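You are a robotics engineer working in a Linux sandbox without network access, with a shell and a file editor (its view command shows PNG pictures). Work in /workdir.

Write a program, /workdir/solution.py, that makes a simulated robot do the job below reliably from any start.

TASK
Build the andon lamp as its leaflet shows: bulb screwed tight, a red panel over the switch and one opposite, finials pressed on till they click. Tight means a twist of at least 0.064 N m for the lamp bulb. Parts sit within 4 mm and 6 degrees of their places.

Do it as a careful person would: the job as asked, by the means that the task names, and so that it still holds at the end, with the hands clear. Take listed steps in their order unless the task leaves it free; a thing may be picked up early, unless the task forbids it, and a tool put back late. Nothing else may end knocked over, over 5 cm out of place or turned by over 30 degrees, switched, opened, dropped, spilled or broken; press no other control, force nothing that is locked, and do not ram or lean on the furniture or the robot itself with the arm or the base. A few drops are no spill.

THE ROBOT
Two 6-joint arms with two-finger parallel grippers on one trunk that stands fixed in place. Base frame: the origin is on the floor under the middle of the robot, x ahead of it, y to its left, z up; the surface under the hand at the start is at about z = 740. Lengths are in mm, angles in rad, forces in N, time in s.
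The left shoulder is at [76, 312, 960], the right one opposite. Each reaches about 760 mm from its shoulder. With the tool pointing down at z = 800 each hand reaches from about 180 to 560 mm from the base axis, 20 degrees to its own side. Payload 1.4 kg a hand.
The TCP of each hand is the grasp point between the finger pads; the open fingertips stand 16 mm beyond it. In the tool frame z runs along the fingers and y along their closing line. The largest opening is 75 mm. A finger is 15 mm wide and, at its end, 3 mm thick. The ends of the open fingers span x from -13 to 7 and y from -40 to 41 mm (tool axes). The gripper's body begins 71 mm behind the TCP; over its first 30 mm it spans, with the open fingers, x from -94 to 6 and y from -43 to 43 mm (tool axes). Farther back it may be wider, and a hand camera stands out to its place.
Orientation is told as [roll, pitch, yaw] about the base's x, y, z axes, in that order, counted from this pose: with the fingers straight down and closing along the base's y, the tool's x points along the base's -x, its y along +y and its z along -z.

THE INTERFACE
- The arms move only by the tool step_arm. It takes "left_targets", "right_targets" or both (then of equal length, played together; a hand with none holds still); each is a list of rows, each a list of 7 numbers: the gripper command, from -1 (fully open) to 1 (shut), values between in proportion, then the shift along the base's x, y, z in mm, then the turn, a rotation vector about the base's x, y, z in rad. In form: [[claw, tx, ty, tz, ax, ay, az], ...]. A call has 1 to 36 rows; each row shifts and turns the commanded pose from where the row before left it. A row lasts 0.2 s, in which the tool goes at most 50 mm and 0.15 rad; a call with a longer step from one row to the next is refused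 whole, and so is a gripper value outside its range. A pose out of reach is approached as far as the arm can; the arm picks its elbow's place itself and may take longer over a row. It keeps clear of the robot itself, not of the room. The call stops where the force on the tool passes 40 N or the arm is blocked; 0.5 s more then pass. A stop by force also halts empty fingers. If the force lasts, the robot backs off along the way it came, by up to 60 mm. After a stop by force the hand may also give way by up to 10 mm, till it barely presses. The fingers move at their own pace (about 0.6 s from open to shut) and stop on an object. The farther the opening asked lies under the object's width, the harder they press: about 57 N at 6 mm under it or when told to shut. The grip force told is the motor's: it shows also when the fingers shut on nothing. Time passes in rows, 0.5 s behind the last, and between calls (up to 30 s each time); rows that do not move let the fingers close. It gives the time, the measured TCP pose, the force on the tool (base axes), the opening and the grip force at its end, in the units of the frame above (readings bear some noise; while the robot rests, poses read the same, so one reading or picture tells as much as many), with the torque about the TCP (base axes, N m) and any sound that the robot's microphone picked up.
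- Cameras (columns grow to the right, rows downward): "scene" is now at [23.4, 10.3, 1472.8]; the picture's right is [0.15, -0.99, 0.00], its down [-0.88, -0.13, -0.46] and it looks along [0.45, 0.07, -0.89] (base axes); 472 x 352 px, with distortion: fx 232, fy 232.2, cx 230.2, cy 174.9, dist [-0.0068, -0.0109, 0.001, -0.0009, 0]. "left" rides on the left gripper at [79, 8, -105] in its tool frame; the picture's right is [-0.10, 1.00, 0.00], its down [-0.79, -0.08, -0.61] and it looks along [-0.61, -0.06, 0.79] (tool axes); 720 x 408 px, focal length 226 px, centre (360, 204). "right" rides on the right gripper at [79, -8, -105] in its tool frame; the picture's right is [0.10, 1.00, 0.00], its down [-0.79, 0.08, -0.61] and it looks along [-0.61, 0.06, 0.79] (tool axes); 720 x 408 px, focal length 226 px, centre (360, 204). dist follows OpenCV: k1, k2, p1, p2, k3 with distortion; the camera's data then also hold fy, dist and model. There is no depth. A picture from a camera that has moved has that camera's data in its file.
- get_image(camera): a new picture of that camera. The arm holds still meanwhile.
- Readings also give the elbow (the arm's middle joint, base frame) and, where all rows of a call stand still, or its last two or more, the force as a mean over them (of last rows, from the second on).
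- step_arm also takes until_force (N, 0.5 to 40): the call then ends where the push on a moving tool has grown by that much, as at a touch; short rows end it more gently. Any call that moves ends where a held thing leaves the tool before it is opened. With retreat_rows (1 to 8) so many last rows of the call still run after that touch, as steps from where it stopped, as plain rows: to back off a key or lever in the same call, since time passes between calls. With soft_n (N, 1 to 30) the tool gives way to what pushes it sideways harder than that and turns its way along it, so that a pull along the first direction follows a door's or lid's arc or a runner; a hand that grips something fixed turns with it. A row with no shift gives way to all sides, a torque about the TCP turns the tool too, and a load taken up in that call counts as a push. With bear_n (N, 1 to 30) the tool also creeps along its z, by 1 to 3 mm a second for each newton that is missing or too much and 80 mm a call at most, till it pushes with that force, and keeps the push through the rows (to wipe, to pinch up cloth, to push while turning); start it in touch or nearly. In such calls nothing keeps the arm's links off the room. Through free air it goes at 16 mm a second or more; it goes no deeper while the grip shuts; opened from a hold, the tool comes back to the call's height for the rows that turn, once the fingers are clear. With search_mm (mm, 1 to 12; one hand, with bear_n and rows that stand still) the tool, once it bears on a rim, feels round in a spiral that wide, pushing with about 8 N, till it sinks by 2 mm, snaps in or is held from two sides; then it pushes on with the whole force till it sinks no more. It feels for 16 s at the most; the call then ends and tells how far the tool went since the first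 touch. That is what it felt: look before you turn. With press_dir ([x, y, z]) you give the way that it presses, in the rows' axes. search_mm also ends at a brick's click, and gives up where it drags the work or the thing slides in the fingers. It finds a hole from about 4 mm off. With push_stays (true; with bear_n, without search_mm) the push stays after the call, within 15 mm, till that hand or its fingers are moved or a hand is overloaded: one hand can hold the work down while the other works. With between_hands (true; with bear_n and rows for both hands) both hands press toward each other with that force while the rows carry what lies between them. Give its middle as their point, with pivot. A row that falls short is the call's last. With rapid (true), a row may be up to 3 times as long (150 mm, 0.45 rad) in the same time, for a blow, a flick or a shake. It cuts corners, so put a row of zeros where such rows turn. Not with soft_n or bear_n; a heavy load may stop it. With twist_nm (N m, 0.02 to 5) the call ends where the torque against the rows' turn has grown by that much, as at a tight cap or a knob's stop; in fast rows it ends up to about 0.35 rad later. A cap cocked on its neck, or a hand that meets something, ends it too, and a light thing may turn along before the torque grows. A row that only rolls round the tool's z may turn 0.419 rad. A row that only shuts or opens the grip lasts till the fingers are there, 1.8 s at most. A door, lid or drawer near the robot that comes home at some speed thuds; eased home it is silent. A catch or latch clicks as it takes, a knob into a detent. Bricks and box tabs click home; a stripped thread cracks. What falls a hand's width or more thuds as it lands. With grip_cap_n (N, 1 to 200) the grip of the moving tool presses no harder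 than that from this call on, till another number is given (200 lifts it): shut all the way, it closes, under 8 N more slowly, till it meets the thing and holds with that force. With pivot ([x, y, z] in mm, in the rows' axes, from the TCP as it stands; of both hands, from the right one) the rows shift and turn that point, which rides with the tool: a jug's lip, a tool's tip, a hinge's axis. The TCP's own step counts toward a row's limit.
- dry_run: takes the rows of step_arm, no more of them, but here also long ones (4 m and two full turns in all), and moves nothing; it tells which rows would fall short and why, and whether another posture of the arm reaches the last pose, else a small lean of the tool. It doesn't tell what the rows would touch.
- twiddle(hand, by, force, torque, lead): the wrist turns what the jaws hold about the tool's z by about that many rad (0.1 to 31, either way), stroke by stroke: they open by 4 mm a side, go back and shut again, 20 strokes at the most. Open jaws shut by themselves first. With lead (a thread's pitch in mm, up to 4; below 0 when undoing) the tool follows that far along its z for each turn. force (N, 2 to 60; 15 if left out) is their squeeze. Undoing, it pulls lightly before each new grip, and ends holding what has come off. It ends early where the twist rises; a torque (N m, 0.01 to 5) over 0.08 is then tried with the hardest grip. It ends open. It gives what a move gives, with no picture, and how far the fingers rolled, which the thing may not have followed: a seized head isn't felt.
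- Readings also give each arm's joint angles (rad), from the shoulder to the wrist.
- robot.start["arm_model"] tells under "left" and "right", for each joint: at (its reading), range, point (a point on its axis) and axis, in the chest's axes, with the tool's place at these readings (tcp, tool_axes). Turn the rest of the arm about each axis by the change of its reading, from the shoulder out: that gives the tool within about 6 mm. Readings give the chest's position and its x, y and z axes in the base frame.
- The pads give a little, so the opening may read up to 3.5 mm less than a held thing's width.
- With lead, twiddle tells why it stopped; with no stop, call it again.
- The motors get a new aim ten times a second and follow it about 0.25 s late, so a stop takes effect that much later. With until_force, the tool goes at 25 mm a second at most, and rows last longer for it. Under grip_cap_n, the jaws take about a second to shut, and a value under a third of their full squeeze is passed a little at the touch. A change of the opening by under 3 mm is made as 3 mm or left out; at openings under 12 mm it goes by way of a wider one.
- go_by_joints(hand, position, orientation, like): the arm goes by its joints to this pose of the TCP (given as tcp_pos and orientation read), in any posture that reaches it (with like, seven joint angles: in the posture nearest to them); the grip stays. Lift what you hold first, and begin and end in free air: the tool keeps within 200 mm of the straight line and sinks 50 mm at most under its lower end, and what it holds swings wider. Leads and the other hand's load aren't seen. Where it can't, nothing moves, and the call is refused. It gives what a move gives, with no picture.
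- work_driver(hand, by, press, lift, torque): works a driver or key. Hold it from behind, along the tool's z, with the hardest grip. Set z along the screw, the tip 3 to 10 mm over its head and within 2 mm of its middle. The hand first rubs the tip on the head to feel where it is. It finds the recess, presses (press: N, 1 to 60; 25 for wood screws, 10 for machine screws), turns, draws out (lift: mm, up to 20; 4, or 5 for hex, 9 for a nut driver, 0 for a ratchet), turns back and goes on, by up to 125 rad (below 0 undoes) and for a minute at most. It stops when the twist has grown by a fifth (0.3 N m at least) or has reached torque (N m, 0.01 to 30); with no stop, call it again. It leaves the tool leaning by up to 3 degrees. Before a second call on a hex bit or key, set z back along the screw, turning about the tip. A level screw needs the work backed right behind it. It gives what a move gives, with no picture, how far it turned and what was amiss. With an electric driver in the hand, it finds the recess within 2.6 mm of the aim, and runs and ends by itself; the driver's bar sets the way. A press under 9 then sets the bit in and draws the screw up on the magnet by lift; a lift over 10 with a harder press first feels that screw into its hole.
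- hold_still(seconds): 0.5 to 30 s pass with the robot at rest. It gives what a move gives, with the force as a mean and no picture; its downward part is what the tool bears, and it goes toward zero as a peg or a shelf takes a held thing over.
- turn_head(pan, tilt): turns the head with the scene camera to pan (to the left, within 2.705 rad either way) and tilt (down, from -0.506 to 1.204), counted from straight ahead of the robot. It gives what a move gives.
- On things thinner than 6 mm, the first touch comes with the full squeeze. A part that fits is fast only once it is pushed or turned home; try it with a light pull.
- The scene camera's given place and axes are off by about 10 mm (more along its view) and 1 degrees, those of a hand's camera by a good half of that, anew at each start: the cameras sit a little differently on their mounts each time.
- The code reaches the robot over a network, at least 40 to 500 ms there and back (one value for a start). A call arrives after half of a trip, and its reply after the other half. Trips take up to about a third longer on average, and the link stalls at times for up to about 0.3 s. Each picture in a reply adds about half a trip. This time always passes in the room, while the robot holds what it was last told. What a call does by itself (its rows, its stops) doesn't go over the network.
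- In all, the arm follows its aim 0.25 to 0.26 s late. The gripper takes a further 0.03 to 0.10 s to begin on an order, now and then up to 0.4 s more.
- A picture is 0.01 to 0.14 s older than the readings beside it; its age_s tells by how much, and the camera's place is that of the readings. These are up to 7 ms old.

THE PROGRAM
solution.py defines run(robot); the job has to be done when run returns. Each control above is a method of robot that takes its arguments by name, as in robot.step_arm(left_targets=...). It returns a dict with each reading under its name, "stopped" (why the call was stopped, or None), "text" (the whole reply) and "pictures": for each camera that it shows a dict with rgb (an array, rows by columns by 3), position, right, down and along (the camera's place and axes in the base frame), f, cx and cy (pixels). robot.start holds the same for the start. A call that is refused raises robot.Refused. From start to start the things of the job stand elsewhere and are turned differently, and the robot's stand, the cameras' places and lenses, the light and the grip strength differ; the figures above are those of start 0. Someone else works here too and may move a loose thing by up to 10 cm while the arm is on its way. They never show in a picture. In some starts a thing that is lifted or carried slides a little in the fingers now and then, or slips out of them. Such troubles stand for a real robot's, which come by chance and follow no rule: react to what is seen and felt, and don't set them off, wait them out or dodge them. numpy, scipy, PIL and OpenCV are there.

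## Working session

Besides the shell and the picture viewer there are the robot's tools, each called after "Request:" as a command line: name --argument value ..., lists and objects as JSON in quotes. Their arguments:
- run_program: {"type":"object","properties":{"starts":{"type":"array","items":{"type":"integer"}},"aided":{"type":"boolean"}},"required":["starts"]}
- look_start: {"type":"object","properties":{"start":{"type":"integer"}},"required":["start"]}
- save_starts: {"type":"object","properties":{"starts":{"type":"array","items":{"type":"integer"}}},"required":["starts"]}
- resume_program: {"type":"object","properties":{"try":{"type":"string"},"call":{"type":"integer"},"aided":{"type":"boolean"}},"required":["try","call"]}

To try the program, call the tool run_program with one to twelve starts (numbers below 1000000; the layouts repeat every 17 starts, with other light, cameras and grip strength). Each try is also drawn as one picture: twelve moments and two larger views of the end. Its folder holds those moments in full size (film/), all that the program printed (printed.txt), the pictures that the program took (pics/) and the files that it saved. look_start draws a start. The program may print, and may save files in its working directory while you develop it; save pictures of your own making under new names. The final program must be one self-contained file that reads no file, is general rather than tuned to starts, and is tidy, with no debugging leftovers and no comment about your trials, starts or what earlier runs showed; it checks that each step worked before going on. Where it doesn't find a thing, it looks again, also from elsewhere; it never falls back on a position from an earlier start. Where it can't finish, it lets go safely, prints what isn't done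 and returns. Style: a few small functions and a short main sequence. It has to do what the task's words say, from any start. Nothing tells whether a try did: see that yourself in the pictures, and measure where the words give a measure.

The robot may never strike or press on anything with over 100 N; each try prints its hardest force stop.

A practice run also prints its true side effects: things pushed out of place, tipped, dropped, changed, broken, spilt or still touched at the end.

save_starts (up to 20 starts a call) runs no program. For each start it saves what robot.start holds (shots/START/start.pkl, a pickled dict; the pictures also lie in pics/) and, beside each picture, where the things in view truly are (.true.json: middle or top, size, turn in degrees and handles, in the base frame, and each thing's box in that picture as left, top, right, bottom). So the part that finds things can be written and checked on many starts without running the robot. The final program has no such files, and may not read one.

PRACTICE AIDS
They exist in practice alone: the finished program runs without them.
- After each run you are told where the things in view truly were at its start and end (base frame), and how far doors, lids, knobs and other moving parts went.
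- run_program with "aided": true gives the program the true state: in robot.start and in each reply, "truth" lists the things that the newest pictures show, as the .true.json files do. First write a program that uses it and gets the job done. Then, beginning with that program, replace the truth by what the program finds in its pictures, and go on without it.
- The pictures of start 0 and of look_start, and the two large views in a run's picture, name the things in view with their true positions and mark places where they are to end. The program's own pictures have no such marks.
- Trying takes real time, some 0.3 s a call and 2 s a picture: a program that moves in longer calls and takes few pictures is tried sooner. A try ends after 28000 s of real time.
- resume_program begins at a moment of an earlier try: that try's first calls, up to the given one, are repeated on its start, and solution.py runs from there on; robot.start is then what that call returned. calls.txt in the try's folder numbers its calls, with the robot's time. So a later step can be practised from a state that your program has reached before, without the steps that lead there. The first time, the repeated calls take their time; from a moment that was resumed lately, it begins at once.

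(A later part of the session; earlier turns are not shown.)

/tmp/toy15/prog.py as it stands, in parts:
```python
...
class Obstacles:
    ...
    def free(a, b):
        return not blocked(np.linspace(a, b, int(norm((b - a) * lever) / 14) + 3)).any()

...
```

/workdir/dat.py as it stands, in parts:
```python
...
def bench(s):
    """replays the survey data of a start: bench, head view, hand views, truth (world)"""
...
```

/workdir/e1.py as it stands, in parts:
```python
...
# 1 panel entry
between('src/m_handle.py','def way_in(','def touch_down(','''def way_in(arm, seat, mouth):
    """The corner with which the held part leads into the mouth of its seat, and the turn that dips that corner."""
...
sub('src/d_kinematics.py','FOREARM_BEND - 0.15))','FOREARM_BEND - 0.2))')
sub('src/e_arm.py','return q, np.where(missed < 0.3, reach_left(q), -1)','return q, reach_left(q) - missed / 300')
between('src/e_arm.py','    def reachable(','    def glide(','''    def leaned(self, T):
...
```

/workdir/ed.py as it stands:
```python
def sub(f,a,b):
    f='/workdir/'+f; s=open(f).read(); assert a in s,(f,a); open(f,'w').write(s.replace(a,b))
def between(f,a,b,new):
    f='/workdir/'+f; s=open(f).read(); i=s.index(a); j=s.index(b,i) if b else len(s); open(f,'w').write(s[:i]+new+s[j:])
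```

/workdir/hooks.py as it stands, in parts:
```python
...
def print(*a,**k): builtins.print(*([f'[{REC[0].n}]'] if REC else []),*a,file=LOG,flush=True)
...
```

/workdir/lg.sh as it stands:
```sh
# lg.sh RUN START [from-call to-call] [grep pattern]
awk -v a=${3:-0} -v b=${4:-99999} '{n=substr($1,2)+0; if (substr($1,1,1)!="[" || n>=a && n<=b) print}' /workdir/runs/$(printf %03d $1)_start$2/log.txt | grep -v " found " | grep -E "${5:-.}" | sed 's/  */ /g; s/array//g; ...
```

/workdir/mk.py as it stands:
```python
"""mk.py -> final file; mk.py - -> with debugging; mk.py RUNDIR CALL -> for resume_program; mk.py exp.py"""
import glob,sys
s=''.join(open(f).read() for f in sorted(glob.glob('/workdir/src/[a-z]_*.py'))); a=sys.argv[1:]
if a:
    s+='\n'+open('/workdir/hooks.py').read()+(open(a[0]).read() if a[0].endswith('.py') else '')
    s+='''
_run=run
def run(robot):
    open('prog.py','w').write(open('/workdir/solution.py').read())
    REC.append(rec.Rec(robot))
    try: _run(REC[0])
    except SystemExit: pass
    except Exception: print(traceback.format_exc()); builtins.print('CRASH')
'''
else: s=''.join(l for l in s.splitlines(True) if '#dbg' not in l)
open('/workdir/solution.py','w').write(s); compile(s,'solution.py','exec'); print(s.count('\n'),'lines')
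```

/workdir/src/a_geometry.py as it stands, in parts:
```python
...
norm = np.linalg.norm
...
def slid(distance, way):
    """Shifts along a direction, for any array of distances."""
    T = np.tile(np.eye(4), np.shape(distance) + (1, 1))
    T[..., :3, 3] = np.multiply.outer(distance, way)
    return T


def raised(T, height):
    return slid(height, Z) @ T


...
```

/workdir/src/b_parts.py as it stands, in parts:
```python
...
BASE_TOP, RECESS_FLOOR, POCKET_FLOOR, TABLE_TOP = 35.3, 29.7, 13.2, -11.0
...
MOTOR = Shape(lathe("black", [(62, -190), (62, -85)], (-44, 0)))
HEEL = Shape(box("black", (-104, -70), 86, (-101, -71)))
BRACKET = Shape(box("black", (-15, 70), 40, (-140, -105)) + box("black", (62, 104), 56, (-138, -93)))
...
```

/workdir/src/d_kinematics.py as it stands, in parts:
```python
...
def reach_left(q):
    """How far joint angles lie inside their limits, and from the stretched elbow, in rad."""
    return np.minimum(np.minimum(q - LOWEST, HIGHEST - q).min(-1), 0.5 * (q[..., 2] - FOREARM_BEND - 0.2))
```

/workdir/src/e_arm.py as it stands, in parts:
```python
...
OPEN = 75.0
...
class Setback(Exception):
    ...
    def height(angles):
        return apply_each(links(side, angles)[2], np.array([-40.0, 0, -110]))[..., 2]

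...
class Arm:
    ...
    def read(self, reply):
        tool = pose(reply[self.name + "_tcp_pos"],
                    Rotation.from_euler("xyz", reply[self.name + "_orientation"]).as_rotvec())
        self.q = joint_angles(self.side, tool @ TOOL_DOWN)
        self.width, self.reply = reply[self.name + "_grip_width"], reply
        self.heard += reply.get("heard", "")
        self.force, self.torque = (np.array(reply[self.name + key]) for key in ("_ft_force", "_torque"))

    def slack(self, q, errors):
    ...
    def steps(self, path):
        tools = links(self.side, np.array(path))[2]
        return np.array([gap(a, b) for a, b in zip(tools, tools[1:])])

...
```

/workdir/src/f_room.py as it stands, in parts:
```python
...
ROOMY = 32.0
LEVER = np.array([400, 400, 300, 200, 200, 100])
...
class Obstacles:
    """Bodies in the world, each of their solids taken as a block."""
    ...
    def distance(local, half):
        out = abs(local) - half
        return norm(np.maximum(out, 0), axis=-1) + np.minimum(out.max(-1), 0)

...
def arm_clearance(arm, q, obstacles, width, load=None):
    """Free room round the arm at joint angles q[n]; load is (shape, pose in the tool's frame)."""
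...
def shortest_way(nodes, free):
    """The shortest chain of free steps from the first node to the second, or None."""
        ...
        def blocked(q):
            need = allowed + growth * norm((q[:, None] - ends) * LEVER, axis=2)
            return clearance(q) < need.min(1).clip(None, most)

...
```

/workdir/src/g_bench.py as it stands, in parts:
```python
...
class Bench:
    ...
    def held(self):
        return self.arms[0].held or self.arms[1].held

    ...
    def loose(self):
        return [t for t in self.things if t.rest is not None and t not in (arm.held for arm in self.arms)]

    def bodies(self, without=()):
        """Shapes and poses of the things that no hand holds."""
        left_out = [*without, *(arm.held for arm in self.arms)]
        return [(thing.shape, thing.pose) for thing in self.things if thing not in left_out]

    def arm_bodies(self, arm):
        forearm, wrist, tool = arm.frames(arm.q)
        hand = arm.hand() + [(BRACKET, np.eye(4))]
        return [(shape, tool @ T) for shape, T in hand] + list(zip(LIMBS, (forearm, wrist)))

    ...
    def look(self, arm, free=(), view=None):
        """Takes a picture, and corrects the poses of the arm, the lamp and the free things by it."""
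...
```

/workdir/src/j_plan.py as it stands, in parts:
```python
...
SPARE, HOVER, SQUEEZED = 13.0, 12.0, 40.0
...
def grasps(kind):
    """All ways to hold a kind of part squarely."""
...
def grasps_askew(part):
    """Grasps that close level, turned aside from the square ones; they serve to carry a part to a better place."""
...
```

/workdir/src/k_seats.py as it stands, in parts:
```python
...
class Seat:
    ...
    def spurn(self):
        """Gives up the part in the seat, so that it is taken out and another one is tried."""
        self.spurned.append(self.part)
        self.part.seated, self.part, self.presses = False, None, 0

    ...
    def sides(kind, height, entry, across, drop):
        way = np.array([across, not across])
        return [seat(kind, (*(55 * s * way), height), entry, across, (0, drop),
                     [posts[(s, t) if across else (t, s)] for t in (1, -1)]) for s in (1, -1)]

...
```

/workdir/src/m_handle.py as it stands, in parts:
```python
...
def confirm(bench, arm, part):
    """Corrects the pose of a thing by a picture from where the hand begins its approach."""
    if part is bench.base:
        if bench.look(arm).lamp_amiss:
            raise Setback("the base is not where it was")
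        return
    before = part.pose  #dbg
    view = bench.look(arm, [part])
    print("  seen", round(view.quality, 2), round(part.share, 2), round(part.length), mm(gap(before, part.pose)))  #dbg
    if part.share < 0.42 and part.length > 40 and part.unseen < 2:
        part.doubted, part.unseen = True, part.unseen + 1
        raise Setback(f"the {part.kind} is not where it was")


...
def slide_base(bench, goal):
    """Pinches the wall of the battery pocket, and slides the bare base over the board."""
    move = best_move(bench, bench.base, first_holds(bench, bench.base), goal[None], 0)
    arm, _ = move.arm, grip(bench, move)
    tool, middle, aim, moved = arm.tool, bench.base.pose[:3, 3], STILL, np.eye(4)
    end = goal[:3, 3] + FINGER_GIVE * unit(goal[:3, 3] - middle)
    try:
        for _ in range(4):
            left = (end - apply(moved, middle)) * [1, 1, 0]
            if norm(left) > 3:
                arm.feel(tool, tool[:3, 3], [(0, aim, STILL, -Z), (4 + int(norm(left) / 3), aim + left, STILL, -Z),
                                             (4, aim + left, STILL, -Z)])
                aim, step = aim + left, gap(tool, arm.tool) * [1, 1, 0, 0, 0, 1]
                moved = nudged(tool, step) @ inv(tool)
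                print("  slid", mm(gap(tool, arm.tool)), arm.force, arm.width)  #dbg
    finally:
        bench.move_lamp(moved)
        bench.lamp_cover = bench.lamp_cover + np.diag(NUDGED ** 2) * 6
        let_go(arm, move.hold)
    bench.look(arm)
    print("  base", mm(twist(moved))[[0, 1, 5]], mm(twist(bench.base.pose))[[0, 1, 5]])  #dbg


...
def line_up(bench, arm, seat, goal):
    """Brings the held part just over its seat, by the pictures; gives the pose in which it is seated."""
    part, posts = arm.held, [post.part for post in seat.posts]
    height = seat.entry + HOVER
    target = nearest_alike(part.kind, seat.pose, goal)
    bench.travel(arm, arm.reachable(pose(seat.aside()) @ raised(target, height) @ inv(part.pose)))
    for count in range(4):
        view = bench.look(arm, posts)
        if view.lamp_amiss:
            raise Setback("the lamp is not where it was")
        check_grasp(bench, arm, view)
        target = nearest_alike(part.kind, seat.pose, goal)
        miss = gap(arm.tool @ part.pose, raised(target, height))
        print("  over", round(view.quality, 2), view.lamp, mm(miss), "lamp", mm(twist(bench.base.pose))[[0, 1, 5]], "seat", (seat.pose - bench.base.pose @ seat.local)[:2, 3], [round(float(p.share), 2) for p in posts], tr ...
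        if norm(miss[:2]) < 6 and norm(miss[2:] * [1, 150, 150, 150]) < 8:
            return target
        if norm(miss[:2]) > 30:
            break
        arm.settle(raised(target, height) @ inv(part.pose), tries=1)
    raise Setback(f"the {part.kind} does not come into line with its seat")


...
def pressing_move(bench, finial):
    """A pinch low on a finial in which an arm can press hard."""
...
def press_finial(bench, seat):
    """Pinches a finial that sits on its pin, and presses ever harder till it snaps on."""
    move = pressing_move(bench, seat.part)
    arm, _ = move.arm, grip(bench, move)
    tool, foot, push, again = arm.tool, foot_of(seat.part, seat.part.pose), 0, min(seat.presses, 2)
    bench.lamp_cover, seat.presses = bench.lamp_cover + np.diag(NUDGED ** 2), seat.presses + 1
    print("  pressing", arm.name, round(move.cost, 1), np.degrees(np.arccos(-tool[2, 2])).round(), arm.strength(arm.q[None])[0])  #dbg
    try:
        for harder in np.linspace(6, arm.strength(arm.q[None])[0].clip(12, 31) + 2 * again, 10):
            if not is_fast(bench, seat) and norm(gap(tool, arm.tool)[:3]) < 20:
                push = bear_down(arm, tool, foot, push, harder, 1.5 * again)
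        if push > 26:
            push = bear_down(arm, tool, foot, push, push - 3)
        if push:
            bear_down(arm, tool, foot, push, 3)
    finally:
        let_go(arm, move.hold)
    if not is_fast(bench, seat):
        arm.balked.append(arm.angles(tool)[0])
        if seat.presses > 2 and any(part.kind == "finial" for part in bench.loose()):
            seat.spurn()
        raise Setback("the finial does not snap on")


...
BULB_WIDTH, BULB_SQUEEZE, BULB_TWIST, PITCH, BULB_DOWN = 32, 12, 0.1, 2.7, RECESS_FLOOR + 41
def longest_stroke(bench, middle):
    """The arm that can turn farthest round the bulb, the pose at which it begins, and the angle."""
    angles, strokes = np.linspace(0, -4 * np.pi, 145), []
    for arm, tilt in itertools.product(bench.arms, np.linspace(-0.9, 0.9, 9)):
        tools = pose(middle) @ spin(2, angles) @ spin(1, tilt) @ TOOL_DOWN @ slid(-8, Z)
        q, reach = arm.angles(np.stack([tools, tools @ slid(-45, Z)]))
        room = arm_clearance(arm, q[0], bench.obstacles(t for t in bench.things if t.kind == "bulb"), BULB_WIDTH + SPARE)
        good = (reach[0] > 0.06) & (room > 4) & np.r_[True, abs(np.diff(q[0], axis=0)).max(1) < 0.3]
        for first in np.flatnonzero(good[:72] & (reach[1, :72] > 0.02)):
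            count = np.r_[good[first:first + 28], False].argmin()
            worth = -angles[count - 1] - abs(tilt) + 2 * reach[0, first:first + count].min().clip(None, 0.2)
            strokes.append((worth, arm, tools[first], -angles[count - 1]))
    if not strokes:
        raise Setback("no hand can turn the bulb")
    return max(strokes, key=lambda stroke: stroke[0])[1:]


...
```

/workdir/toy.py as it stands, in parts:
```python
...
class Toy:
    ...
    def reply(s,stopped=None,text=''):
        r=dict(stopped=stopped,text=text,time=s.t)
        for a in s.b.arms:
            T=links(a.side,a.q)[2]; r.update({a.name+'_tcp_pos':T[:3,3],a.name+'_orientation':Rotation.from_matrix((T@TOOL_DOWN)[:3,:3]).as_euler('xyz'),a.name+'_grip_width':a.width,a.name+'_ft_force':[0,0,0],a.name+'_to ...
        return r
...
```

```bash
cd /workdir && python - <<'E'
from ed import *
f='src/m_handle.py'
sub(f,'''    """Pinches a finial that sits on its pin, and presses ever harder till it snaps on."""
    move = pressing_move(bench, seat.part)
''','''    """Pinches a finial that sits on its pin, and presses ever harder till it snaps on.

    One that is too stiff for the arms at this post is given up for another.
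    """
    if seat.presses > 1 and any(part.kind == "finial" and part not in seat.spurned for part in bench.loose()):
        return seat.spurn()
    move = pressing_move(bench, seat.part)
''')
sub(f,'''        if seat.presses > 2 and any(part.kind == "finial" for part in bench.loose()):
            seat.spurn()
''','')
sub(f,'.clip(12, 31) + 2 * again, 10)','.clip(12, 32) + 1.5 * again, 10)')
E
sed -n 60,110p toy.py; grep -h "setback" runs/02[359]_start*/log.txt | sed 's/^\[[0-9]*\] *//; s/row [0-9]*/row N/; s/(left hand)//; s/(right hand)//; s/left\|right//' | cut -c1-110 | sort | uniq -c | sort -rn
```

```text
        for r in rows:
            assert norm(r[1:4])<=50 and norm(r[4:])<=.15,r
            a.cmd=nudged(a.cmd,np.array(r[1:])); a.q=joint_angles(a.side,a.cmd); w=OPEN*(1-r[0])/2
            if reach_left(a.q)<-.07: print('   TOY out of reach',a.q)
            if a.held and w>a.width+1: t=a.held; t.pose=a.tool@t.pose; a.held=None; s.rest(t)
            if not a.held:
                if w<1<a.width:
                    for t in s.b.things[::-1]:
                        if t.kind in HOLDS and norm((t.pose-a.tool)[:3,3])<120:
                            x,y,z=apply(inv(a.tool)@t.pose,skin(t.shape,3)).T; m=(abs(x)<7)&(z<16)&(z>-5)&(abs(y)<a.width/2)
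                            if m.sum()>3: a.held=t; t.pose=pose(-Y*(y[m].max()+y[m].min())/2)@inv(a.tool)@t.pose; w=np.ptp(y[m])-1; s.picks+=1; s.since=0; break
                a.width=w
            if not a.held: worst=min(worst,arm_clearance(a,a.q[None],s.b.obstacles(),a.width+2)[0]) if len(rows)<8 or r is rows[-1] else worst
        if worst<-2.5: print('   TOY hand overlaps by %.1f'%worst)
        if a.held:
            s.since+=1
            if s.picks==s.opt.get('drop') and s.since==3: t=a.held; t.pose=pose([-120,-60*a.side,50])@pose(turn=[0,0,1]); a.held=None; a.width=0; s.rest(t); return s.reply('the thing left the tool')
            if a.held.kind=='finial' and getattr(a.held,'sat',0) and s.since==4: return {**s.reply(),'heard':'snap'}
        return s.reply()
if __name__=='__main__':
    n=int(sys.argv[1]); r=Toy(n,{a.split('=')[0]:int(a.split('=')[1]) for a in sys.argv[2:]}); d=f'/tmp/toy{n}'; os.makedirs(d,exist_ok=True); os.chdir(d)
    G=runpy.run_path('/workdir/solution.py'); G['STIFFNESS'][:]*=1e6; G['run'](r)
    print('TOY END',sum(any(t.kind==s.kind and norm((t.pose-r.b.base.pose@s.local)[:3,3])<8 for t in r.b.things) for s in r.seats),'of 19','t=%.0f'%r.t)
    128 setback: no hand finds a way to do it
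     71 setback: the post does not go in
     50 setback: the red panel does not go in
     40 setback: no red panel is in sight
     24 setback: the lamp is not where it was
     24 setback: no free way for the arm
     21 setback: the cream panel does not go in
     18 setback: the plain rail does not go in
     12 setback: the finial is not where it was
     11 setback: the holder does not go in
     11 setback: the fingers do not get round the finial
     10 setback: the finial does not go in
     10 setback: the  arm was stopped: it fell short
      9 setback: the lipped rail does not go in
      8 setback: the bulb is not where it was
      8 setback: the  arm was stopped: stopped in row N : the arm was blocked; the commanded pose is now the measured 
      7 setback: the fingers do not get round the battery
      5 setback: the red panel does not sit in its seat
      5 setback: no bulb is in sight
      3 setback: the plain rail is not where it was
      3 setback: the finial does not snap on
      3 setback: the cream panel is not where it was
      2 setback: the red panel does not come into line with its seat
      2 setback: the finial has moved
      2 setback: the  arm was stopped: stopped in row N : the held thing left the tool; the commanded pose is now the 
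      1 setback: the post is not where it was
      1 setback: the finial does not sit in its seat
      1 setback: the fingers do not get round the lipped rail
      1 setback: the fingers do not get round the base
      1 setback: the bulb does not sit in its seat
      1 setback: the bulb does not go in
      1 setback: the  arm was stopped: stopped in row N : the arm was blocked (hand on something outside); the command
      1 setback: out of the  arm's reach
```

```bash
cd /workdir && python mk.py - && (OMP_NUM_THREADS=1 timeout 1500 python toy.py 12 > /tmp/toy12.out 2>&1 &) ; grep -n "held thing left" runs/02[359]_start*/log.txt | cut -c1-60; for f in runs/029_start*/log.txt; do echo "$f $(grep -c setback $f): $(grep setback $f | sed 's/.*setback: the //; s/.*setback: //' | cut -c1-34 | sort | uniq -c | sort -rn | awk '{$1=$1};1' | tr '\n' ';')"; done | cut -c6-330
```

```text
2535 lines
runs/025_start84/log.txt:65:[134]   setback: the left arm wa
runs/025_start94/log.txt:309:[543]   setback: the left arm w
029_start100/log.txt 4: 1 red panel does not go in;1 post is not where it was;1 plain rail is not where it was;1 finial does not go in;
029_start101/log.txt 5: 3 post does not go in;1 left arm was stopped: it fell shor;1 bulb is not where it was;
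029_start102/log.txt 2: 2 finial does not go in;
029_start103/log.txt 22: 16 plain rail does not go in;5 lamp is not where it was;1 post does not go in;
029_start104/log.txt 19: 8 left arm was stopped: stopped in r;6 lamp is not where it was;1 red panel does not go in;1 post does not go in;1 left arm was stopped: it fell shor;1 finial is not where it was;1 finial does not sit in its seat;
029_start105/log.txt 2: 1 post does not go in;1 holder does not go in;
029_start106/log.txt 5: 2 post does not go in;1 no hand finds a way to do it;1 left arm was stopped: it fell shor;1 finial is not where it was;
029_start107/log.txt 29: 23 no hand finds a way to do it;5 lamp is not where it was;1 right arm was stopped: it fell sho;
029_start108/log.txt 8: 3 finial is not where it was;2 holder does not go in;1 red panel does not go in;1 post does not go in;1 bulb is not where it was;
029_start97/log.txt 29: 25 no hand finds a way to do it;1 post does not go in;1 left arm was stopped: it fell shor;1 finial does not snap on;1 finial does not go in;
029_start98/log.txt 3: 2 fingers do not get round the batte;1 left arm was stopped: it fell shor;
029_start99/log.txt 6: 2 lipped rail does not go in;1 right arm was stopped: it fell sho;1 holder does not go in;1 finial is not where it was;1 finial does not go in;
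```

```bash
cd /workdir && cat src/f_room.py src/h_find.py src/d_kinematics.py
```

```text
# ---------------------------------------------------------------- keeping clear

ROOMY = 32.0
LEVER = np.array([400, 400, 300, 200, 200, 100])
TRUNK = Shape(box("black", (-200, 147), 832, (600, 852)) + box("black", (-60, 75), 110, (852, 1600))
              + [block for y, half in itertools.product((300, -300), ((45, 28), (28, 45)))
                 for block in placed(box("black", 2 * half[0], 2 * half[1], (852, 975)), pose([60, y, 0]))])
KERB = Shape([box("light", x, y, (TABLE_TOP, -3))[0] for x, y in (
    ((-209.4, -206), 898), ((124.8, 128.2), 898), ((-209, 128), (445.5, 449)), ((-209, 128), (-449, -445.5)))])
OPEN_HAND = Shape(placed(finger_solids(1, False), pose(37.5 * Y)) + placed(finger_solids(-1, False), pose(-37.5 * Y)))
LIMBS = [Shape(box("white", (0, 245), 80, (-35, 100))),
         Shape(box("black", (-35, 40), 70, (-32, 40)) + box("black", (-35, 40), 90, (40, 108))
               + box("black", (40, 95), 62, (-31, 45)))]


@functools.cache
def skin(shape, spacing):
    """Points spread over the faces of a body."""
    points = []
    for _, corners in shape.solids:
        for triangle in corners[ConvexHull(corners).simplices]:
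            n = int(norm(triangle - np.roll(triangle, 1, 0), axis=1).max() / spacing * 2) + 1
            points.append([(i, j, n - i - j) for i in range(n + 1) for j in range(n + 1 - i)] @ triangle / n)
    points = np.concatenate(points)
    outermost = points[np.argsort(-norm(points - points.mean(0), axis=1))]
    return outermost[np.unique(outermost // spacing, axis=0, return_index=True)[1]]


@functools.cache
def patches(shape, spacing):
    """The skin of a body in bunches of 16 neighbouring points."""
    bunches, ready = [skin(shape, spacing)], []
    while bunches:
        p = bunches.pop()
        if len(p) <= 16:
            ready.append(np.resize(p, (16, 3)))
        else:
            bunches += np.array_split(p[np.argsort(p[:, np.ptp(p, axis=0).argmax()])], 2)
    return np.array(ready)


class Obstacles:
    """Bodies in the world, each of their solids taken as a block."""

    def __init__(self, bodies, roomy=16.0):
        self.roomy = roomy
        self.into = np.array([pose(-c.mean(0)) @ inv(T) for shape, T in bodies for c in shape.corners])
        self.half = np.concatenate([np.ptp(shape.corners, axis=1) / 2 for shape, _ in bodies])

    @staticmethod
    def distance(local, half):
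        out = abs(local) - half
        return norm(np.maximum(out, 0), axis=-1) + np.minimum(out.max(-1), 0)

    def gaps(self, points):
        """Distance from each point to the nearest block."""
        return functools.reduce(np.minimum, (self.distance(apply(T, points), half)
                                             for T, half in zip(self.into, self.half)))

    def clearance(self, shape, poses, spacing, berth=0.0):
        """Free room round a body at each of its poses, less the berth it needs, as far as it matters."""
        points = patches(shape, spacing)
        centres = points.mean(1)
        radii, middle = norm(points - centres[:, None], axis=2).max(1), centres.mean(0)
        local = self.into @ poses[:, None]
        bound = norm(points - middle, axis=2).max() + berth + self.roomy
        which, block = np.nonzero(self.distance(apply_each(local, middle), self.half) < bound)
        local, half = local[which, block, :3].transpose(0, 2, 1), self.half[block, None]
        pair, patch = np.nonzero(self.distance(centres @ local[:, :3] + local[:, 3:], half) < radii + berth + self.roomy)
        near = self.distance(points[patch] @ local[pair, :3] + local[pair, 3:], half[pair]).min(1)
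        room = np.full(len(poses), self.roomy)
        np.minimum.at(room, which[pair], near - berth)
        return room


def arm_clearance(arm, q, obstacles, width, load=None):
    """Free room round the arm at joint angles q[n]; load is (shape, pose in the tool's frame)."""
    forearm, wrist, tool = np.moveaxis(arm.frames(q), 1, 0)
    parts = [(finger, tool @ slid(s * width / 2, Y), 4, 0) for finger, s in zip(arm.fingers, (1, -1))]
    parts += [(arm.palm, tool, 8, 2), (HEEL, tool, 10, 0), (MOTOR, tool, 10, 3), (BRACKET, tool, 8, 3)]
    parts += [(load[0], tool @ load[1], 6, 0)] if load else []
    limbs = [(shape, T, 16, 6) for shape, T in zip(LIMBS, (forearm, wrist))]
    trunk, (*told_limbs, told) = Obstacles([(TRUNK, np.eye(4))]), links(arm.side, q)
    own = [(OPEN_HAND, told, 12, 28), (MOTOR, told, 16, 42), (BRACKET, told, 16, 14)]
    own += [(shape, T, 16, berth) for shape, T, berth in zip(LIMBS, told_limbs, (5, 12))]
    own += [(load[0], told @ load[1], 12, 10)] if load else []
    refused = [norm((q - bad) * LEVER, axis=1) / 4 - 10 for bad in arm.refused]
    return np.min([obstacles.clearance(*part) for part in parts + limbs]
                  + [2 * trunk.clearance(*part) for part in own] + refused, axis=0)


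def way_up(arm, q, clearance):
    """Joint angles that lead from q up and out into the open, step by step."""
    way = [q]
    for stride in (15, 20, 25, 30, 40, 50, 60, 70):
        steps = way[-1] + stride * unit(RANDOM.normal([0, -0.7, -0.3, 0, 0, 0], 1, (50, 6))) / LEVER
        room = clearance(np.r_[steps, (steps + way[-1]) / 2]).reshape(2, -1)
        downward, height = arm.frames(steps)[:, 2, 2, 2:].T
        worth = room.min(0) + room[0] + height.clip(None, 430) - 80 * downward + 1000 * reach_left(steps).clip(None, 0.04)
        way.append(steps[worth.argmax()])
    return way[1:]


def shortest_way(nodes, free):
    """The shortest chain of free steps from the first node to the second, or None."""
    cost, known = norm((nodes[:, None] - nodes) * LEVER, axis=2) + 60, set()
    for _ in range(150):
        _, following = dijkstra(cost, indices=1, return_predecessors=True)
        way = [0]
        while way[-1] not in (1, -9999):
            way.append(following[way[-1]])
        if way[-1] != 1:
            break
        for a, b in sorted(zip(way, way[1:]), key=lambda pair: cost[pair]):
            if (a, b) not in known and not free(nodes[a], nodes[b]):
                cost[[a, b]] *= 1.03
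                cost[a, b] = cost[b, a] = np.inf
                break
            known.add((a, b))
        else:
            return list(nodes[way[1:]])
    return None


def route(arm, goal, clearance):
    """Joint angles to pass on a free way to the goal: the farther from its ends, the more room it keeps."""
    ends = nodes = np.array([arm.aim, goal])
    allowed = np.minimum(0.8 * clearance(ends), clearance(ends)) - 1
    for growth, most, extra in ((0.25, 30, None), (0.25, 30, 0), (0.15, 24, 20), (0.08, 16, 30), (0.04, 10, 60)):
        def blocked(q):
            need = allowed + growth * norm((q[:, None] - ends) * LEVER, axis=2)
            return clearance(q) < need.min(1).clip(None, most)

        if extra is not None:
            ups = np.array([way_up(arm, end, clearance) for end in ends])
            between = ups[0, -1] + RANDOM.uniform(0, 1, (extra, 1)) * (ups[1, -1] - ups[0, -1])
            nodes = np.r_[ups.reshape(-1, 6), between + RANDOM.normal(0, 0.2, (extra, 6))]
            nodes = np.r_[ends, nodes[(reach_left(nodes) > 0.02) & ~blocked(nodes)]]
        way = shortest_way(nodes, lambda a, b: not blocked(np.linspace(a, b, int(norm((b - a) * LEVER) / 16) + 3)).any())
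        if way:
            print("  tight route", most) if most < 24 else None  #dbg
            return way
    raise Setback("no free way for the arm")


# ---------------------------------------------------------------- looking round

def ground(points):
    """Height of the board or the table under points."""
    x, y = points[..., 0], points[..., 1]
    return np.where((x > FELT[0][0] - 3) & (x < FELT[0][1] + 3) & (abs(y) < FELT[1][1] + 3), 0.0, TABLE_TOP)


def floor_grid(bench, step, centre, radius):
    """Points just over the places round a centre where a part may lie."""
    points = np.mgrid[-270:235:step, -540:600:step, 0:1].reshape(3, -1).T.astype(float)
    points = points[norm(points[:, :2] - centre[:2], axis=1) < radius]
    points[:, 2] = ground(points) + 10
    for leaflet in (t for t in bench.things if t.kind == "leaflet"):
        x, y, _ = apply(inv(leaflet.pose), points).T
        points = points[(x < 0) | (abs(y) > 215)]
    return points


def insight(view, camera, points, bodies):
    """How well a camera would show the points, from 0 where they are hidden to 1 where they are near."""
    seen = apply(inv(camera), points)
    uv = view.project(seen)
    shown = view.holds(uv, 10) & (seen[:, 2] > 30)
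    shown[shown] = view.cast(bodies, uv[shown])[0] > seen[shown, 2] - 2
    return shown * (1 - np.exp(-(320 / np.maximum(seen[:, 2], 150)) ** 4))


def viewpoints(bench, arm, points, wish, distance):
    """Reachable, roomy joint angles from which the hand camera looks at the points that are wished for."""
    n = 3000
    turns = spin(2, RANDOM.uniform(-np.pi, np.pi, n)) @ spin(1, RANDOM.normal(0, 0.4, n))
    tools = turns @ spin(0, RANDOM.normal(0, 0.3, n)) @ TOOL_DOWN
    spot = arm.mount[:3, 3] + np.outer(RANDOM.uniform(*distance, n), [-0.25, 0, 0.97])
    tools[:, :3, 3] = points[RANDOM.choice(len(points), n, p=wish / wish.sum())] - apply_each(tools, spot)
    q, reach = arm.angles(tools)
    q = q[(reach > 0.08) & (tools[:, 2, 3] > distance[0] - 115)][:150]
    return q[arm_clearance(arm, q, Obstacles(bench.bodies(), ROOMY), arm.width) >= ROOMY]


def best_viewpoint(bench, arms, points, wish, distance, liking):
    """The arm and joint angles with which a hand camera shows most of the points that are wished for."""
    best, wanted = (0, None, None), wish > 0.05 * wish.max()
    for arm in arms:
        hand = [(shape, inv(arm.mount) @ T) for shape, T in arm.hand()]
        change = abs(bench.other(arm).q - PARKED).max() > 0.1
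        for q in viewpoints(bench, arm, points, wish, distance)[:40]:
            camera = arm.frames(q)[2] @ arm.mount
            bodies = [(shape, inv(camera) @ T) for shape, T in bench.bodies(bench.loose())] + hand
            worth = wish[wanted] @ insight(arm.lens, camera, points[wanted], bodies) * liking(camera[:3, 3])
            worth /= 1 + 0.1 * abs(q - arm.q).max() + 0.4 * change
            if worth > best[0]:
                best = worth, arm, q
    return best[1:]


# ---------------------------------------------------------------- kinematics

LOWEST = np.array([-2.583, -1.536, 0.035, -1.536, 0.035, -2.059])
HIGHEST = np.array([3.019, 2.059, 3.054, 1.536, 3.107, 2.059])
UPPER_ARM, FOREARM, FOREARM_BEND, WRIST = 264.0, 252.24, 0.2402, 74.0
TOOL_DOWN = np.diag([-1.0, 1, -1, 1])
FLANGE = TOOL_DOWN @ pose([44, 0, 166.3])


def spin(axis, angle):
    """Turns about a coordinate axis, for any array of angles."""
    i, j = (axis + 1) % 3, (axis + 2) % 3
    T = np.tile(np.eye(4), np.shape(angle) + (1, 1))
    T[..., i, i] = T[..., j, j] = np.cos(angle)
    T[..., j, i], T[..., i, j] = np.sin(angle), -np.sin(angle)
    return T


def links(side, q):
    """Poses of forearm, wrist and tool in the robot's frame, for joint angles q[..., 6]."""
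    q = np.moveaxis(q, -1, 0)
    shoulder = pose([60, 300 * side, 960]) @ spin(2, -side * q[0]) @ pose(20 * X) @ spin(1, q[1])
    forearm = shoulder @ pose(UPPER_ARM * Z) @ spin(1, q[2] - np.pi / 2)
    wrist = forearm @ pose([245, 0, 60]) @ spin(1, q[3] - np.pi / 2) @ pose(-WRIST * Z)
    return forearm, wrist, wrist @ spin(0, side * (q[4] - np.pi / 2)) @ spin(2, side * q[5]) @ FLANGE


def joint_angles(side, T):
    """Joint angles for tool poses T[..., 4, 4]; out of reach, the arm comes out stretched."""
    wrist = T @ inv(FLANGE)
    x, y, z = np.moveaxis(wrist[..., :3, 3] - [60, 300 * side, 960], -1, 0)
    heading = np.arctan2(y, x)
    R = spin(2, -heading) @ wrist
    pitch, roll = np.arctan2(R[..., 0, 2], R[..., 2, 2]), np.arctan2(R[..., 1, 0], R[..., 1, 1])
    lean = -np.arcsin(np.clip(R[..., 1, 2], -1, 1))
    out, up = np.hypot(x, y) - 20 + WRIST * np.sin(pitch), z + WRIST * np.cos(pitch)
    span = np.hypot(out, up)
    bend = np.arccos(np.clip((span ** 2 - UPPER_ARM ** 2 - FOREARM ** 2) / (2 * UPPER_ARM * FOREARM), -1, 1))
    shoulder = np.arctan2(out, up) - np.arctan2(FOREARM * np.sin(bend), UPPER_ARM + FOREARM * np.cos(bend))
    elbow = bend + FOREARM_BEND
    return np.stack([-side * heading, shoulder, elbow, pitch - shoulder - elbow + np.pi,
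                     side * lean + np.pi / 2, side * roll], -1)


def reach_left(q):
    """How far joint angles lie inside their limits, and from the stretched elbow, in rad."""
    return np.minimum(np.minimum(q - LOWEST, HIGHEST - q).min(-1), 0.5 * (q[..., 2] - FOREARM_BEND - 0.2))
```

```bash
cd /workdir && W=190 ./lg.sh 25 84 120 175 | head -50; echo ------; W=190 ./lg.sh 25 94 520 620 | head -50
```

```text
[124] examined finial [-31 380 9] [(np.float64(0.49), 157)] (([-26., 381., 9]), 0, True, 0, np.float64(0.88), np.float64(0.52), (([-0.3, 0.5, -0.1]), 0.0, 0))
[126] examined finial [-26 381 9] [(np.float64(0.49), 160), (np.float64(0.44), 163)] (([-26., 382., 9]), 0, True, 0, np.float64(0.82), np.float64(0.52), (([0 , 0.1, -0.1]), 0.0, 0))
[126] == battery [0 0] call 126 t=522 cpu=248
[126] move battery left 6.3 [-60.8 -214.4 8.1] to [-45.2 -0.2 31.3] None [5 5] 30.0
[129] seen 0.7 0.78 232 [-0.3 -0.1 0.3 12.5 -5.8 2.6]
[131] at grasp [-0.5 0.4 3.7 -3.9 -1.9 0.8] [2.3 -2.5 0.1] (([0 , 0.5, -0.3]), -109.0, 0)
[133] shut 29.3 30.0 54.4 [1.9 0.3 2.3 -0.7 -5.4 7.7] [-3.9 3.4 -0.6]
[134] setback: the left arm was stopped: stopped in row 5 (left hand): the held thing left the tool; the commanded pose is now the measured one
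[140] examined battery [-61 -213 8] [(np.float64(0.61), 154)] (([-60., -212., 8]), 0, True, 0, np.float64(0.71), np.float64(0.44), (([-0.6, 0 , -0.2]), -110.0, 0))
[142] examined battery [-60 -212 8] [(np.float64(0.61), 154), (np.float64(0.53), 159)] (([-60., -212., 8]), 0, True, 0, np.float64(0.72), np.float64(0.4), (([-0.8, 0.5, -0]), -110.0, 0))
[142] move battery left 6.2 [-60.2 -212.5 8] to [-45 0.1 31.3] None [5 5] 30.0
[144] seen 0.67 0.78 240 [-0.4 -0.4 0.2 13 -5 -5.5]
[146] at grasp [0.7 0.5 1.9 -1.1 -2.5 2.2] [-0.5 0.8 0] (([-0.5, 0.9, -0.2]), -110.0, 0)
[148] shut 28.9 30.0 53.9 [0.1 -0.7 -0.6 0.1 0.1 2] [-2 1.2 0.1]
[152] grasp 0.7 0.76 216 [0.4 0.2 -0.4 1.6 -10.3 0.3] [0.6 0.3 -0.9 5.2 -22.7 -2.4]
[152] over 0.66 (np.float64(0.71), 1078) [0.4 0.4 0.6 5 -7.6 8.7] lamp [-45.2 0.1 30] seat [0 0] [] (([-0.3, -0.7, -0.2]), 91.0, 1)
[153] near [-0.3 1.2 -1 2.4 -0 3.1] [1 -1 -0]
[154] touch [1.9 -2.6 -5.8 -14.4 -6.6 1.1] [2.4 -0.6 0.4]
[155] in [0.4 -0.9 -4.5 -4.6 -1.7 1.5] [1.5 0.3 2.3] [3 6 4]
[156] down [0.4 0 12.2 -1.7 -3.6 0.2] 0.5 [-1.2 -0.2 1.5] [-3 4 1] 
[157] down [0 -0.9 10.9 -6.7 -3.5 -3.6] 5.5 [-1.2 0.8 4.3] [1 5 0] 
[158] down [0.4 -0.6 11.1 -3.7 -1.6 -0.5] 5.5 [1.1 -1.3 5.5] [1 16 1] 
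[162] check 0.64 0.84 138 [0.2 -0.1 -0.1 -0.1 0.2 2.6] 0.65 183 [1.2 2.9 6.2 74.3 29.6 -0.2] (([0.5, -0.1, -1.3]), 92.0, 0)
[162] == holder [0 0] call 162 t=637 cpu=272
[162] move holder left 1.2 [-193.9 -128.7 17] to [-45.5 0.1 45.2] None [1 0] 26.0
[164] seen 0.62 0.47 532 [-0.2 -1.3 0.1 -2.1 -7.9 6]
[166] at grasp [-0.6 -0.2 -0.3 2.5 -3 -0.1] [-0.2 0.8 -0.9] (([0.1, -0 , -2.1]), 50.0, 0)
[167] shut 25.5 26.5 53.7 [-0.1 -0.1 -0.3 0.5 -3 -0.1] [0.5 0.1 0.3]
[170] grasp 0.63 0.67 650 [1 0 0.1 1.8 -4.3 -0.8] [0.9 0 1.1 12.4 -33.3 -3.2]
[170] over 0.66 (np.float64(0.78), 953) [1.7 0.8 1.8 -2.8 -0.5 2.3] lamp [-45.5 0 29.4] seat [0 0] [] (([1.3, 0.8, -1]), 91.0, 0)
[171] near [0.5 0.7 0.2 1.5 -3.3 4.7] [1 1 -0]
[172] touch [1.4 0.4 0.5 -3 -5.8 -0] [0.6 0.6 3]
[173] in [0.1 0.7 -5.1 1.4 1.8 4.8] [0.8 -0.8 2.2] [5 6 -2]
------
[521] examined cream panel [56 169 63] [(np.float64(0.55), 237)] (([55., 169., 61]), None, 0, 1, np.float64(0.62), np.float64(0.37), (([0.1, 0.9, 1]), -90.0, 0))
[523] examined cream panel [55 169 61] [(np.float64(0.55), 238), (np.float64(0.55), 219)] (([54., 170., 60]), None, 0, 0, np.float64(0.7), np.float64(0.42), (([0.6, 0.5, 1.6]), -90.0, 0))
[523] setback: no hand finds a way to do it
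[525] examined cream panel [54 170 60] [(np.float64(0.54), 236)] (([55., 170., 61]), None, 0, 0, np.float64(0.62), np.float64(0.37), (([0.2, 0.1, 1.1]), -90.0, 0))
[527] examined cream panel [55 170 61] [(np.float64(0.54), 236), (np.float64(0.66), 186)] (([55., 170., 60]), None, 0, 0, np.float64(0.69), np.float64(0.41), (([-0.4, 0 , 1.5]), -90.0, 0))
[527] setback: no hand finds a way to do it
[529] examined cream panel [55 170 60] [(np.float64(0.57), 211)] (([54., 170., 61]), None, 0, 8, np.float64(0.33), np.float64(0.2), (([0.8, 0.4, 1.3]), -90.0, 0))
[531] examined cream panel [54 170 61] [(np.float64(0.57), 211), (np.float64(0.59), 200)] (([53., 169., 61]), None, 0, 8, np.float64(0.4), np.float64(0.24), (([1.5, 1.3, 1.2]), -90.0, 0))
[535] examined cream panel [53 169 61] [(np.float64(0.57), 211), (np.float64(0.59), 199), (np.float64(0.48), 201)] (([53., 169., 60]), None, 0, 9, np.float64(0.25), np.float64(0.15), (([2 , 
[542] setback: the left arm was stopped: stopped in row 13 (left hand): the arm was blocked; the commanded pose is now the measured one
[542] setback: no hand finds a way to do it
[543] setback: the left arm was stopped: stopped in row 7 (left hand): the held thing left the tool; the commanded pose is now the measured one
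[543] setback: no hand finds a way to do it
[559] setback: no hand finds a way to do it
[561] LAMP FOUND [19.3 5.5 -35.6] 0 0.61
[565] examined cream panel [104 174 2] [(np.float64(0.3), 180)] (([85., 121., 6]), 0, False, 99, np.float64(0.24), np.float64(0.1), (([-7 , 50.9, 56.1]), -92.0, 4))
[585] setback: no hand finds a way to do it
[601] setback: no hand finds a way to do it
[617] setback: no hand finds a way to do it
[617] Could not put in a cream panel: no hand finds a way to do it.
[617] Not done: put in a cream panel, put in a plain rail, put in a plain rail, put in a lipped rail, put in a lipped rail, press on a finial, press on a finial, press on a finial, press on 
[619] == end t=2019 cpu=604 10
```

```bash
cd /workdir && cat > t91.py <<'E'
import ast,re,glob,collections
s=''.join(l for f in sorted(glob.glob('src/[a-z]_*.py')) for l in open(f) if '#dbg' not in l)
t=ast.parse(s); words=collections.Counter(re.findall(r'[A-Za-z_]\w*',s))
names=set()
for n in ast.walk(t):
    if isinstance(n,(ast.FunctionDef,ast.ClassDef)): names.add(n.name)
    if isinstance(n,ast.Name) and isinstance(n.ctx,ast.Store): names.add(n.id)
    if isinstance(n,ast.Attribute) and isinstance(n.ctx,ast.Store): names.add(n.attr)
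    if isinstance(n,ast.arg): names.add(n.arg)
print('once:',[n for n in names if words[n]<2])
loads={n.attr for n in ast.walk(t) if isinstance(n,ast.Attribute) and isinstance(n.ctx,ast.Load)}
print('attrs never read:',{n.attr for n in ast.walk(t) if isinstance(n,ast.Attribute) and isinstance(n.ctx,ast.Store)}-loads)
for f in ast.walk(t):
    if isinstance(f,ast.FunctionDef):
        st={n.id for n in ast.walk(f) if isinstance(n,ast.Name) and isinstance(n.ctx,ast.Store)}|{a.arg for a in f.args.args}; ld={n.id for n in ast.walk(f) if isinstance(n,ast.Name) and isinstance(n.ctx,ast.Load)}
        u=st-ld-{'_','self'}
        if u: print('unused in',f.name,u)
print('long',[(i,len(l)) for i,l in enumerate(s.split('\n')) if len(l)>120], s.count('\n'))
E
python t91.py; cat /tmp/toy12.out; tail -3 /tmp/toy12/log.txt | cut -c1-150
```

```text
once: ['__len__', 'run']
attrs never read: {'flat', 'torque'}
unused in confirm {'view'}
unused in line_up {'count'}
unused in into_grooves {'seat'}
long [(475, 121), (846, 121), (876, 122), (916, 121), (1003, 128), (1433, 121), (1509, 122), (1531, 126), (1568, 121), (1696, 123), (2239, 121), (2274, 121)] 2439
[10] == find the parts call 10 t=23 cpu=13
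```

```bash
cd /workdir && cat src/i_detect.py | sed -n 120,230p
```

```text
    for view in views:
        tint, weight = probe(view, places[:, None] + round_about)
        contrast = norm(tint[:, 1:] - tint[:, :1], axis=2).max(1)
        salience += weight[:, 0] * likeness(view, tint[:, 0], material) * contrast / (contrast + 0.15)
        total += weight[:, 0]
    chance = (salience / total) ** 4 + 1e-12
    found = []
    for rest in range(len(rests)):
        T, inside = resting(kind, rest), stencil(kind, rest)[0]
        n = 300 * len(inside) if len(places) > 5000 else 80 * len(inside)
        poses = spin(2, RANDOM.uniform(0, 2 * np.pi, n)) @ T
        anchors = apply_each(poses, inside[RANDOM.integers(len(inside), size=n)] * RANDOM.uniform(0.6, 1, (n, 1)))
        poses[:, :2, 3] += (places[RANDOM.choice(len(places), n, p=chance / chance.sum())] - anchors)[:, :2]
        poses[:, 2, 3] += ground(poses[:, :3, 3])
        size = norm(inside, axis=1).max()
        for jitter in (1.0, 0.7, 0.4, 0.25, 0):
            scores = stencil_scores(kind, rest, poses, views)
            best = distinct(poses, scores, 0.3 * size, 16 if jitter else 8)
            poses, scores = poses[best], scores[best]
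            if jitter:
                poses = np.concatenate([poses, jittered(np.repeat(poses, 40, axis=0), size, jitter)])
        found += [(score, rest, T) for score, T in zip(scores, poses)]
    return sorted(found, key=lambda item: -item[0])


def distinct(poses, scores, apart, count):
    """Indices of the best poses that differ in place or heading."""
    marks = np.c_[poses[:, :3, 3] / apart, 0.8 * poses[:, :2, 2], 0.02 * apart * poses[:, :2, 0]]
    scores, chosen = scores.copy(), []
    while len(chosen) < count and scores.max() >= 0:
        chosen.append(scores.argmax())
        scores[norm(marks - marks[chosen[-1]], axis=1) < 1] = -1
    return chosen


def jittered(poses, size, scale):
    steps = RANDOM.normal(0, scale, (len(poses), 6))
    turns = Rotation.from_rotvec(steps[:, 3:] * [3, 3, 6] / max(size, 20)).as_matrix()
    out = poses.copy()
    out[:, :3, :3] = turns @ poses[:, :3, :3]
    out[:, :3, 3] += steps[:, :3] * [3, 3, 2]
    out[:, :2, 3] += poses[:, :2, 0] * RANDOM.normal(0, scale * size / 8, (len(poses), 1))
    return out


def fitted(kind, T, spread, views, bodies):
    """A part fitted to pictures from a first guess, with the share of its outline that they confirm.

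    Each picture after the first may lie a little off, as the cameras' places are not known exactly.
    """
    def model(x):
        shifts = np.r_[0, 0, x[6:]].reshape(-1, 2)
        return [[(SHAPES[kind], pose([*shift, 0]) @ inv(view.pose) @ nudged(T, x[:6]))]
                for view, shift in zip(views, shifts)]

    cover = block_diag(np.diag(spread ** 2) if spread.ndim == 1 else spread, 0.4 * np.eye(2 * len(views) - 2))
    fit = Fit(views, model, [view.sees(bodies) + view.others for view in views], cover, 3.0)
    unsure = fit.unsure()
    blurs = [blur for blur in (6, 3.5, 2) if blur < 0.6 * unsure] + [1.2]
    part = Thing(kind, nudged(T, fit.search(blurs, 60 + 60 * len(blurs)).refine().x[:6]))
    part.share, part.length = (value[0] for value in fit.support())
    part.merit = 0.6 * part.share
    return part


def level(kind, rest, T):
    """The pose near T in which a part lies flat on the board or the table."""
    flat = resting(kind, rest)
    turn = T @ inv(flat)
    flat = pose([*T[:2, 3], 0], np.arctan2(turn[1, 0] - turn[0, 1], turn[0, 0] + turn[1, 1]) * Z) @ flat
    points = apply(flat, skin(SHAPES[kind], 6))
    return raised(flat, np.percentile(ground(points[points[:, 2] < 2.5]), 60))


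def settled(kind, rest, T, views, bodies):
    """The better of two fits: lying flat on the board or the table, or lying aslant."""
    flat, aslant = (fitted(kind, *guess, views, bodies)
                    for guess in ((level(kind, rest, T), LYING_FLAT), (T, LYING_ASLANT)))
    flat.share += 0.04 + 1.5 / norm(SHAPES[kind].points, axis=1).max()
    part = max(flat, aslant, key=lambda part: part.share)
    part.merit = part.share * np.sqrt(0.03 + stencil_scores(kind, rest, part.pose[None], views)[0])
    part.rest, part.flat = rest, part is flat
    if kind in REVERSIBLE and part.pose[2, 2] < -0.3:
        part.pose = part.pose @ UPSIDE_DOWN
    return part


def detect(bench, kind, views, places, hint=None):
    """The likeliest part of this kind that the pictures show near the places and that is not known yet."""
    bodies = bench.bodies()
    known, loose = Obstacles(bodies), [(t.shape, t.pose) for t in bench.loose()]
    for view in views:
        view.depth = np.minimum(view.open, mask(view, view.sees(loose))[0]) if loose else view.open
    places = places[known.gaps(places) > 3]
    guesses = proposals(kind, views, places) if len(places) else []
    if hint:
        guesses.insert(0, (guesses[0][0] if guesses else 0, hint.rest, hint.pose))
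    found, reach = None, 6 + 0.4 * norm(SHAPES[kind].points, axis=1).max()
    for _ in range(5):
        if not guesses or found and (found.merit > SURE or guesses[0][0] < 0.1):
            break
        place = guesses[0][2][:3, 3]
        here = [g for g in guesses if norm(g[2][:3, 3] - place) < reach]
        guesses = [g for g in guesses if norm(g[2][:3, 3] - place) >= reach]
        best = sorted(views, key=lambda view: -probe(view, place[None, None] + 8 * np.eye(3))[1].sum())[:3]
        parts = [settled(kind, rest, T, best, bodies) for score, rest, T in here[:6] if score >= 0.65 * here[0][0]]
        parts = [part for part in parts if known.gaps(part.pose[None, :3, 3])[0] > 0]
        found = max(parts + [found] * bool(found), key=lambda part: part.merit, default=None)
    return found
```

```bash
cd /workdir && grep -nE '^.{121,}$' src/*.py | grep -v '#dbg'
```

```text
src/c_vision.py:242:            trust = trust * np.concatenate([self.faith[o.body] * o.weight / np.sqrt(1 + np.bincount(o.body)[o.body] / 60)
src/f_room.py:71:        pair, patch = np.nonzero(self.distance(centres @ local[:, :3] + local[:, 3:], half) < radii + berth + self.roomy)
src/f_room.py:101:        worth = room.min(0) + room[0] + height.clip(None, 430) - 80 * downward + 1000 * reach_left(steps).clip(None, 0.04)
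src/f_room.py:141:        way = shortest_way(nodes, lambda a, b: not blocked(np.linspace(a, b, int(norm((b - a) * LEVER) / 16) + 3)).any())
src/g_bench.py:84:        obstacles, load = Obstacles(self.bodies() + self.arm_bodies(other), ROOMY), arm.held and (arm.held.shape, arm.held.pose)
src/j_plan.py:13:    "battery": ([((0, 0, 5), Y, 30, 0), ((0, 0, 5), X, 46, 2), ((0, 0, 0), Z, 17, 3), ((0, 0, 0), Y, 30, 1)], (3.5,), 2),
src/j_plan.py:89:    corners += [(shape.points[::step] - 3 * Z, 0) for shape, step in ((arm.palm, 1), (HEEL, 1), (MOTOR, 2), (BRACKET, 1))]
src/j_plan.py:111:        stances = np.stack([tool, tool @ slid(back / 2, Z), tool @ slid(back, Z), raised(tool, rise / 2), raised(tool, rise)])
src/j_plan.py:148:        holds, poses = grasps_askew(part) if askew else grasps(part.kind).copy(), (part.pose if at is None else at)[None]
src/k_seats.py:58:    seats += sides("red panel", BASE_TOP + 62.5, 124.5, True, 20) + sides("cream panel", BASE_TOP + 62.5, 124.5, False, 20)
src/m_handle.py:413:        room = arm_clearance(arm, q[0], bench.obstacles(t for t in bench.things if t.kind == "bulb"), BULB_WIDTH + SPARE)
src/m_handle.py:449:    """Screws the bulb in, stroke by stroke, till it is down its thread and the twist has stopped two strokes running."""
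```

```bash
cd /workdir && sed -n 240,244p src/c_vision.py && python - <<'E'
from ed import *
f='src/f_room.py'
sub(f,'''        pair, patch = np.nonzero(self.distance(centres @ local[:, :3] + local[:, 3:], half) < radii + berth + self.roomy)
''','''        rough = self.distance(centres @ local[:, :3] + local[:, 3:], half)
        pair, patch = np.nonzero(rough < radii + berth + self.roomy)
''')
sub(f,'''        worth = room.min(0) + room[0] + height.clip(None, 430) - 80 * downward + 1000 * reach_left(steps).clip(None, 0.04)
        way.append(steps[worth.argmax()])
''','''        worth = room.min(0) + room[0] + height.clip(None, 430) - 80 * downward
        way.append(steps[(worth + 1000 * reach_left(steps).clip(None, 0.04)).argmax()])
''')
sub(f,'''        if extra is not None:
''','''        def free(a, b):
            return not blocked(np.linspace(a, b, int(norm((b - a) * LEVER) / 16) + 3)).any()

        if extra is not None:
''')
sub(f,'''shortest_way(nodes, lambda a, b: not blocked(np.linspace(a, b, int(norm((b - a) * LEVER) / 16) + 3)).any())''','shortest_way(nodes, free)')
sub('src/g_bench.py','''        obstacles, load = Obstacles(self.bodies() + self.arm_bodies(other), ROOMY), arm.held and (arm.held.shape, arm.held.pose)
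        width = max(arm.width, OPEN * (1 - arm.claw) / 2)
''','''        obstacles = Obstacles(self.bodies() + self.arm_bodies(other), ROOMY)
        width, load = max(arm.width, OPEN * (1 - arm.claw) / 2), arm.held and (arm.held.shape, arm.held.pose)
''')
f='src/j_plan.py'
sub(f,'''((0, 0, 0), Z, 17, 3), ((0, 0, 0), Y, 30, 1)], (3.5,), 2),''','''((0, 0, 0), Z, 17, 3), ((0, 0, 0), Y, 30, 1)],
                (3.5,), 2),''')
sub(f,'''    corners += [(shape.points[::step] - 3 * Z, 0) for shape, step in ((arm.palm, 1), (HEEL, 1), (MOTOR, 2), (BRACKET, 1))]
''','''    corners += [(p - 3 * Z, 0) for p in (arm.palm.points, HEEL.points, MOTOR.points[::2], BRACKET.points)]
''')
sub(f,'''        stances = np.stack([tool, tool @ slid(back / 2, Z), tool @ slid(back, Z), raised(tool, rise / 2), raised(tool, rise)])
''','''        stances = np.stack([tool, tool @ slid(back / 2, Z), tool @ slid(back, Z),
                            raised(tool, rise / 2), raised(tool, rise)])
''')
sub(f,'''        holds, poses = grasps_askew(part) if askew else grasps(part.kind).copy(), (part.pose if at is None else at)[None]
''','''        holds = grasps_askew(part) if askew else grasps(part.kind).copy()
        poses = (part.pose if at is None else at)[None]
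''')
sub('src/k_seats.py','''    seats += sides("red panel", BASE_TOP + 62.5, 124.5, True, 20) + sides("cream panel", BASE_TOP + 62.5, 124.5, False, 20)
''','''    for kind in ("red panel", "cream panel"):
        seats += sides(kind, BASE_TOP + 62.5, 124.5, kind == "red panel", 20)
''')
f='src/m_handle.py'
sub(f,'''        room = arm_clearance(arm, q[0], bench.obstacles(t for t in bench.things if t.kind == "bulb"), BULB_WIDTH + SPARE)
''','''        room = arm_clearance(arm, q[0], obstacles, BULB_WIDTH + SPARE)
''')
sub(f,'''    angles, strokes = np.linspace(0, -4 * np.pi, 145), []
''','''    angles, strokes = np.linspace(0, -4 * np.pi, 145), []
    obstacles = bench.obstacles(thing for thing in bench.things if thing.kind == "bulb")
''')
sub(f,'Screws the bulb in, stroke by stroke, till it is down its thread and the twist has stopped two strokes running.','Screws the bulb in by strokes, till it is down its thread and the twist has stopped two strokes running.')
sub(f,'''    view = bench.look(arm, [part])
    print("  seen", round(view.quality, 2), round''','''    bench.look(arm, [part])
    print("  seen", round''')
sub(f,'for count in range(4):','for _ in range(4):')
sub('src/i_detect.py','''    part.rest, part.flat = rest, part is flat
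''','''    part.rest = rest
    part.flat = part is flat  #dbg
''')
sub('src/e_arm.py','''        self.force, self.torque = (np.array(reply[self.name + key]) for key in ("_ft_force", "_torque"))
''','''        self.force = np.array(reply[self.name + "_ft_force"])
        self.torque = np.array(reply[self.name + "_torque"])  #dbg
''')
E
```

```text
            J = np.concatenate([np.einsum("ni,nik->nk", o.normal, D) for o, _, D in terms])
            offset, trust = np.concatenate([o.measure(uv, reach) for o, uv, _ in terms], axis=1)
            trust = trust * np.concatenate([self.faith[o.body] * o.weight / np.sqrt(1 + np.bincount(o.body)[o.body] / 60)
                                            for o, _, _ in terms])
            step = np.zeros(len(self.y))
```

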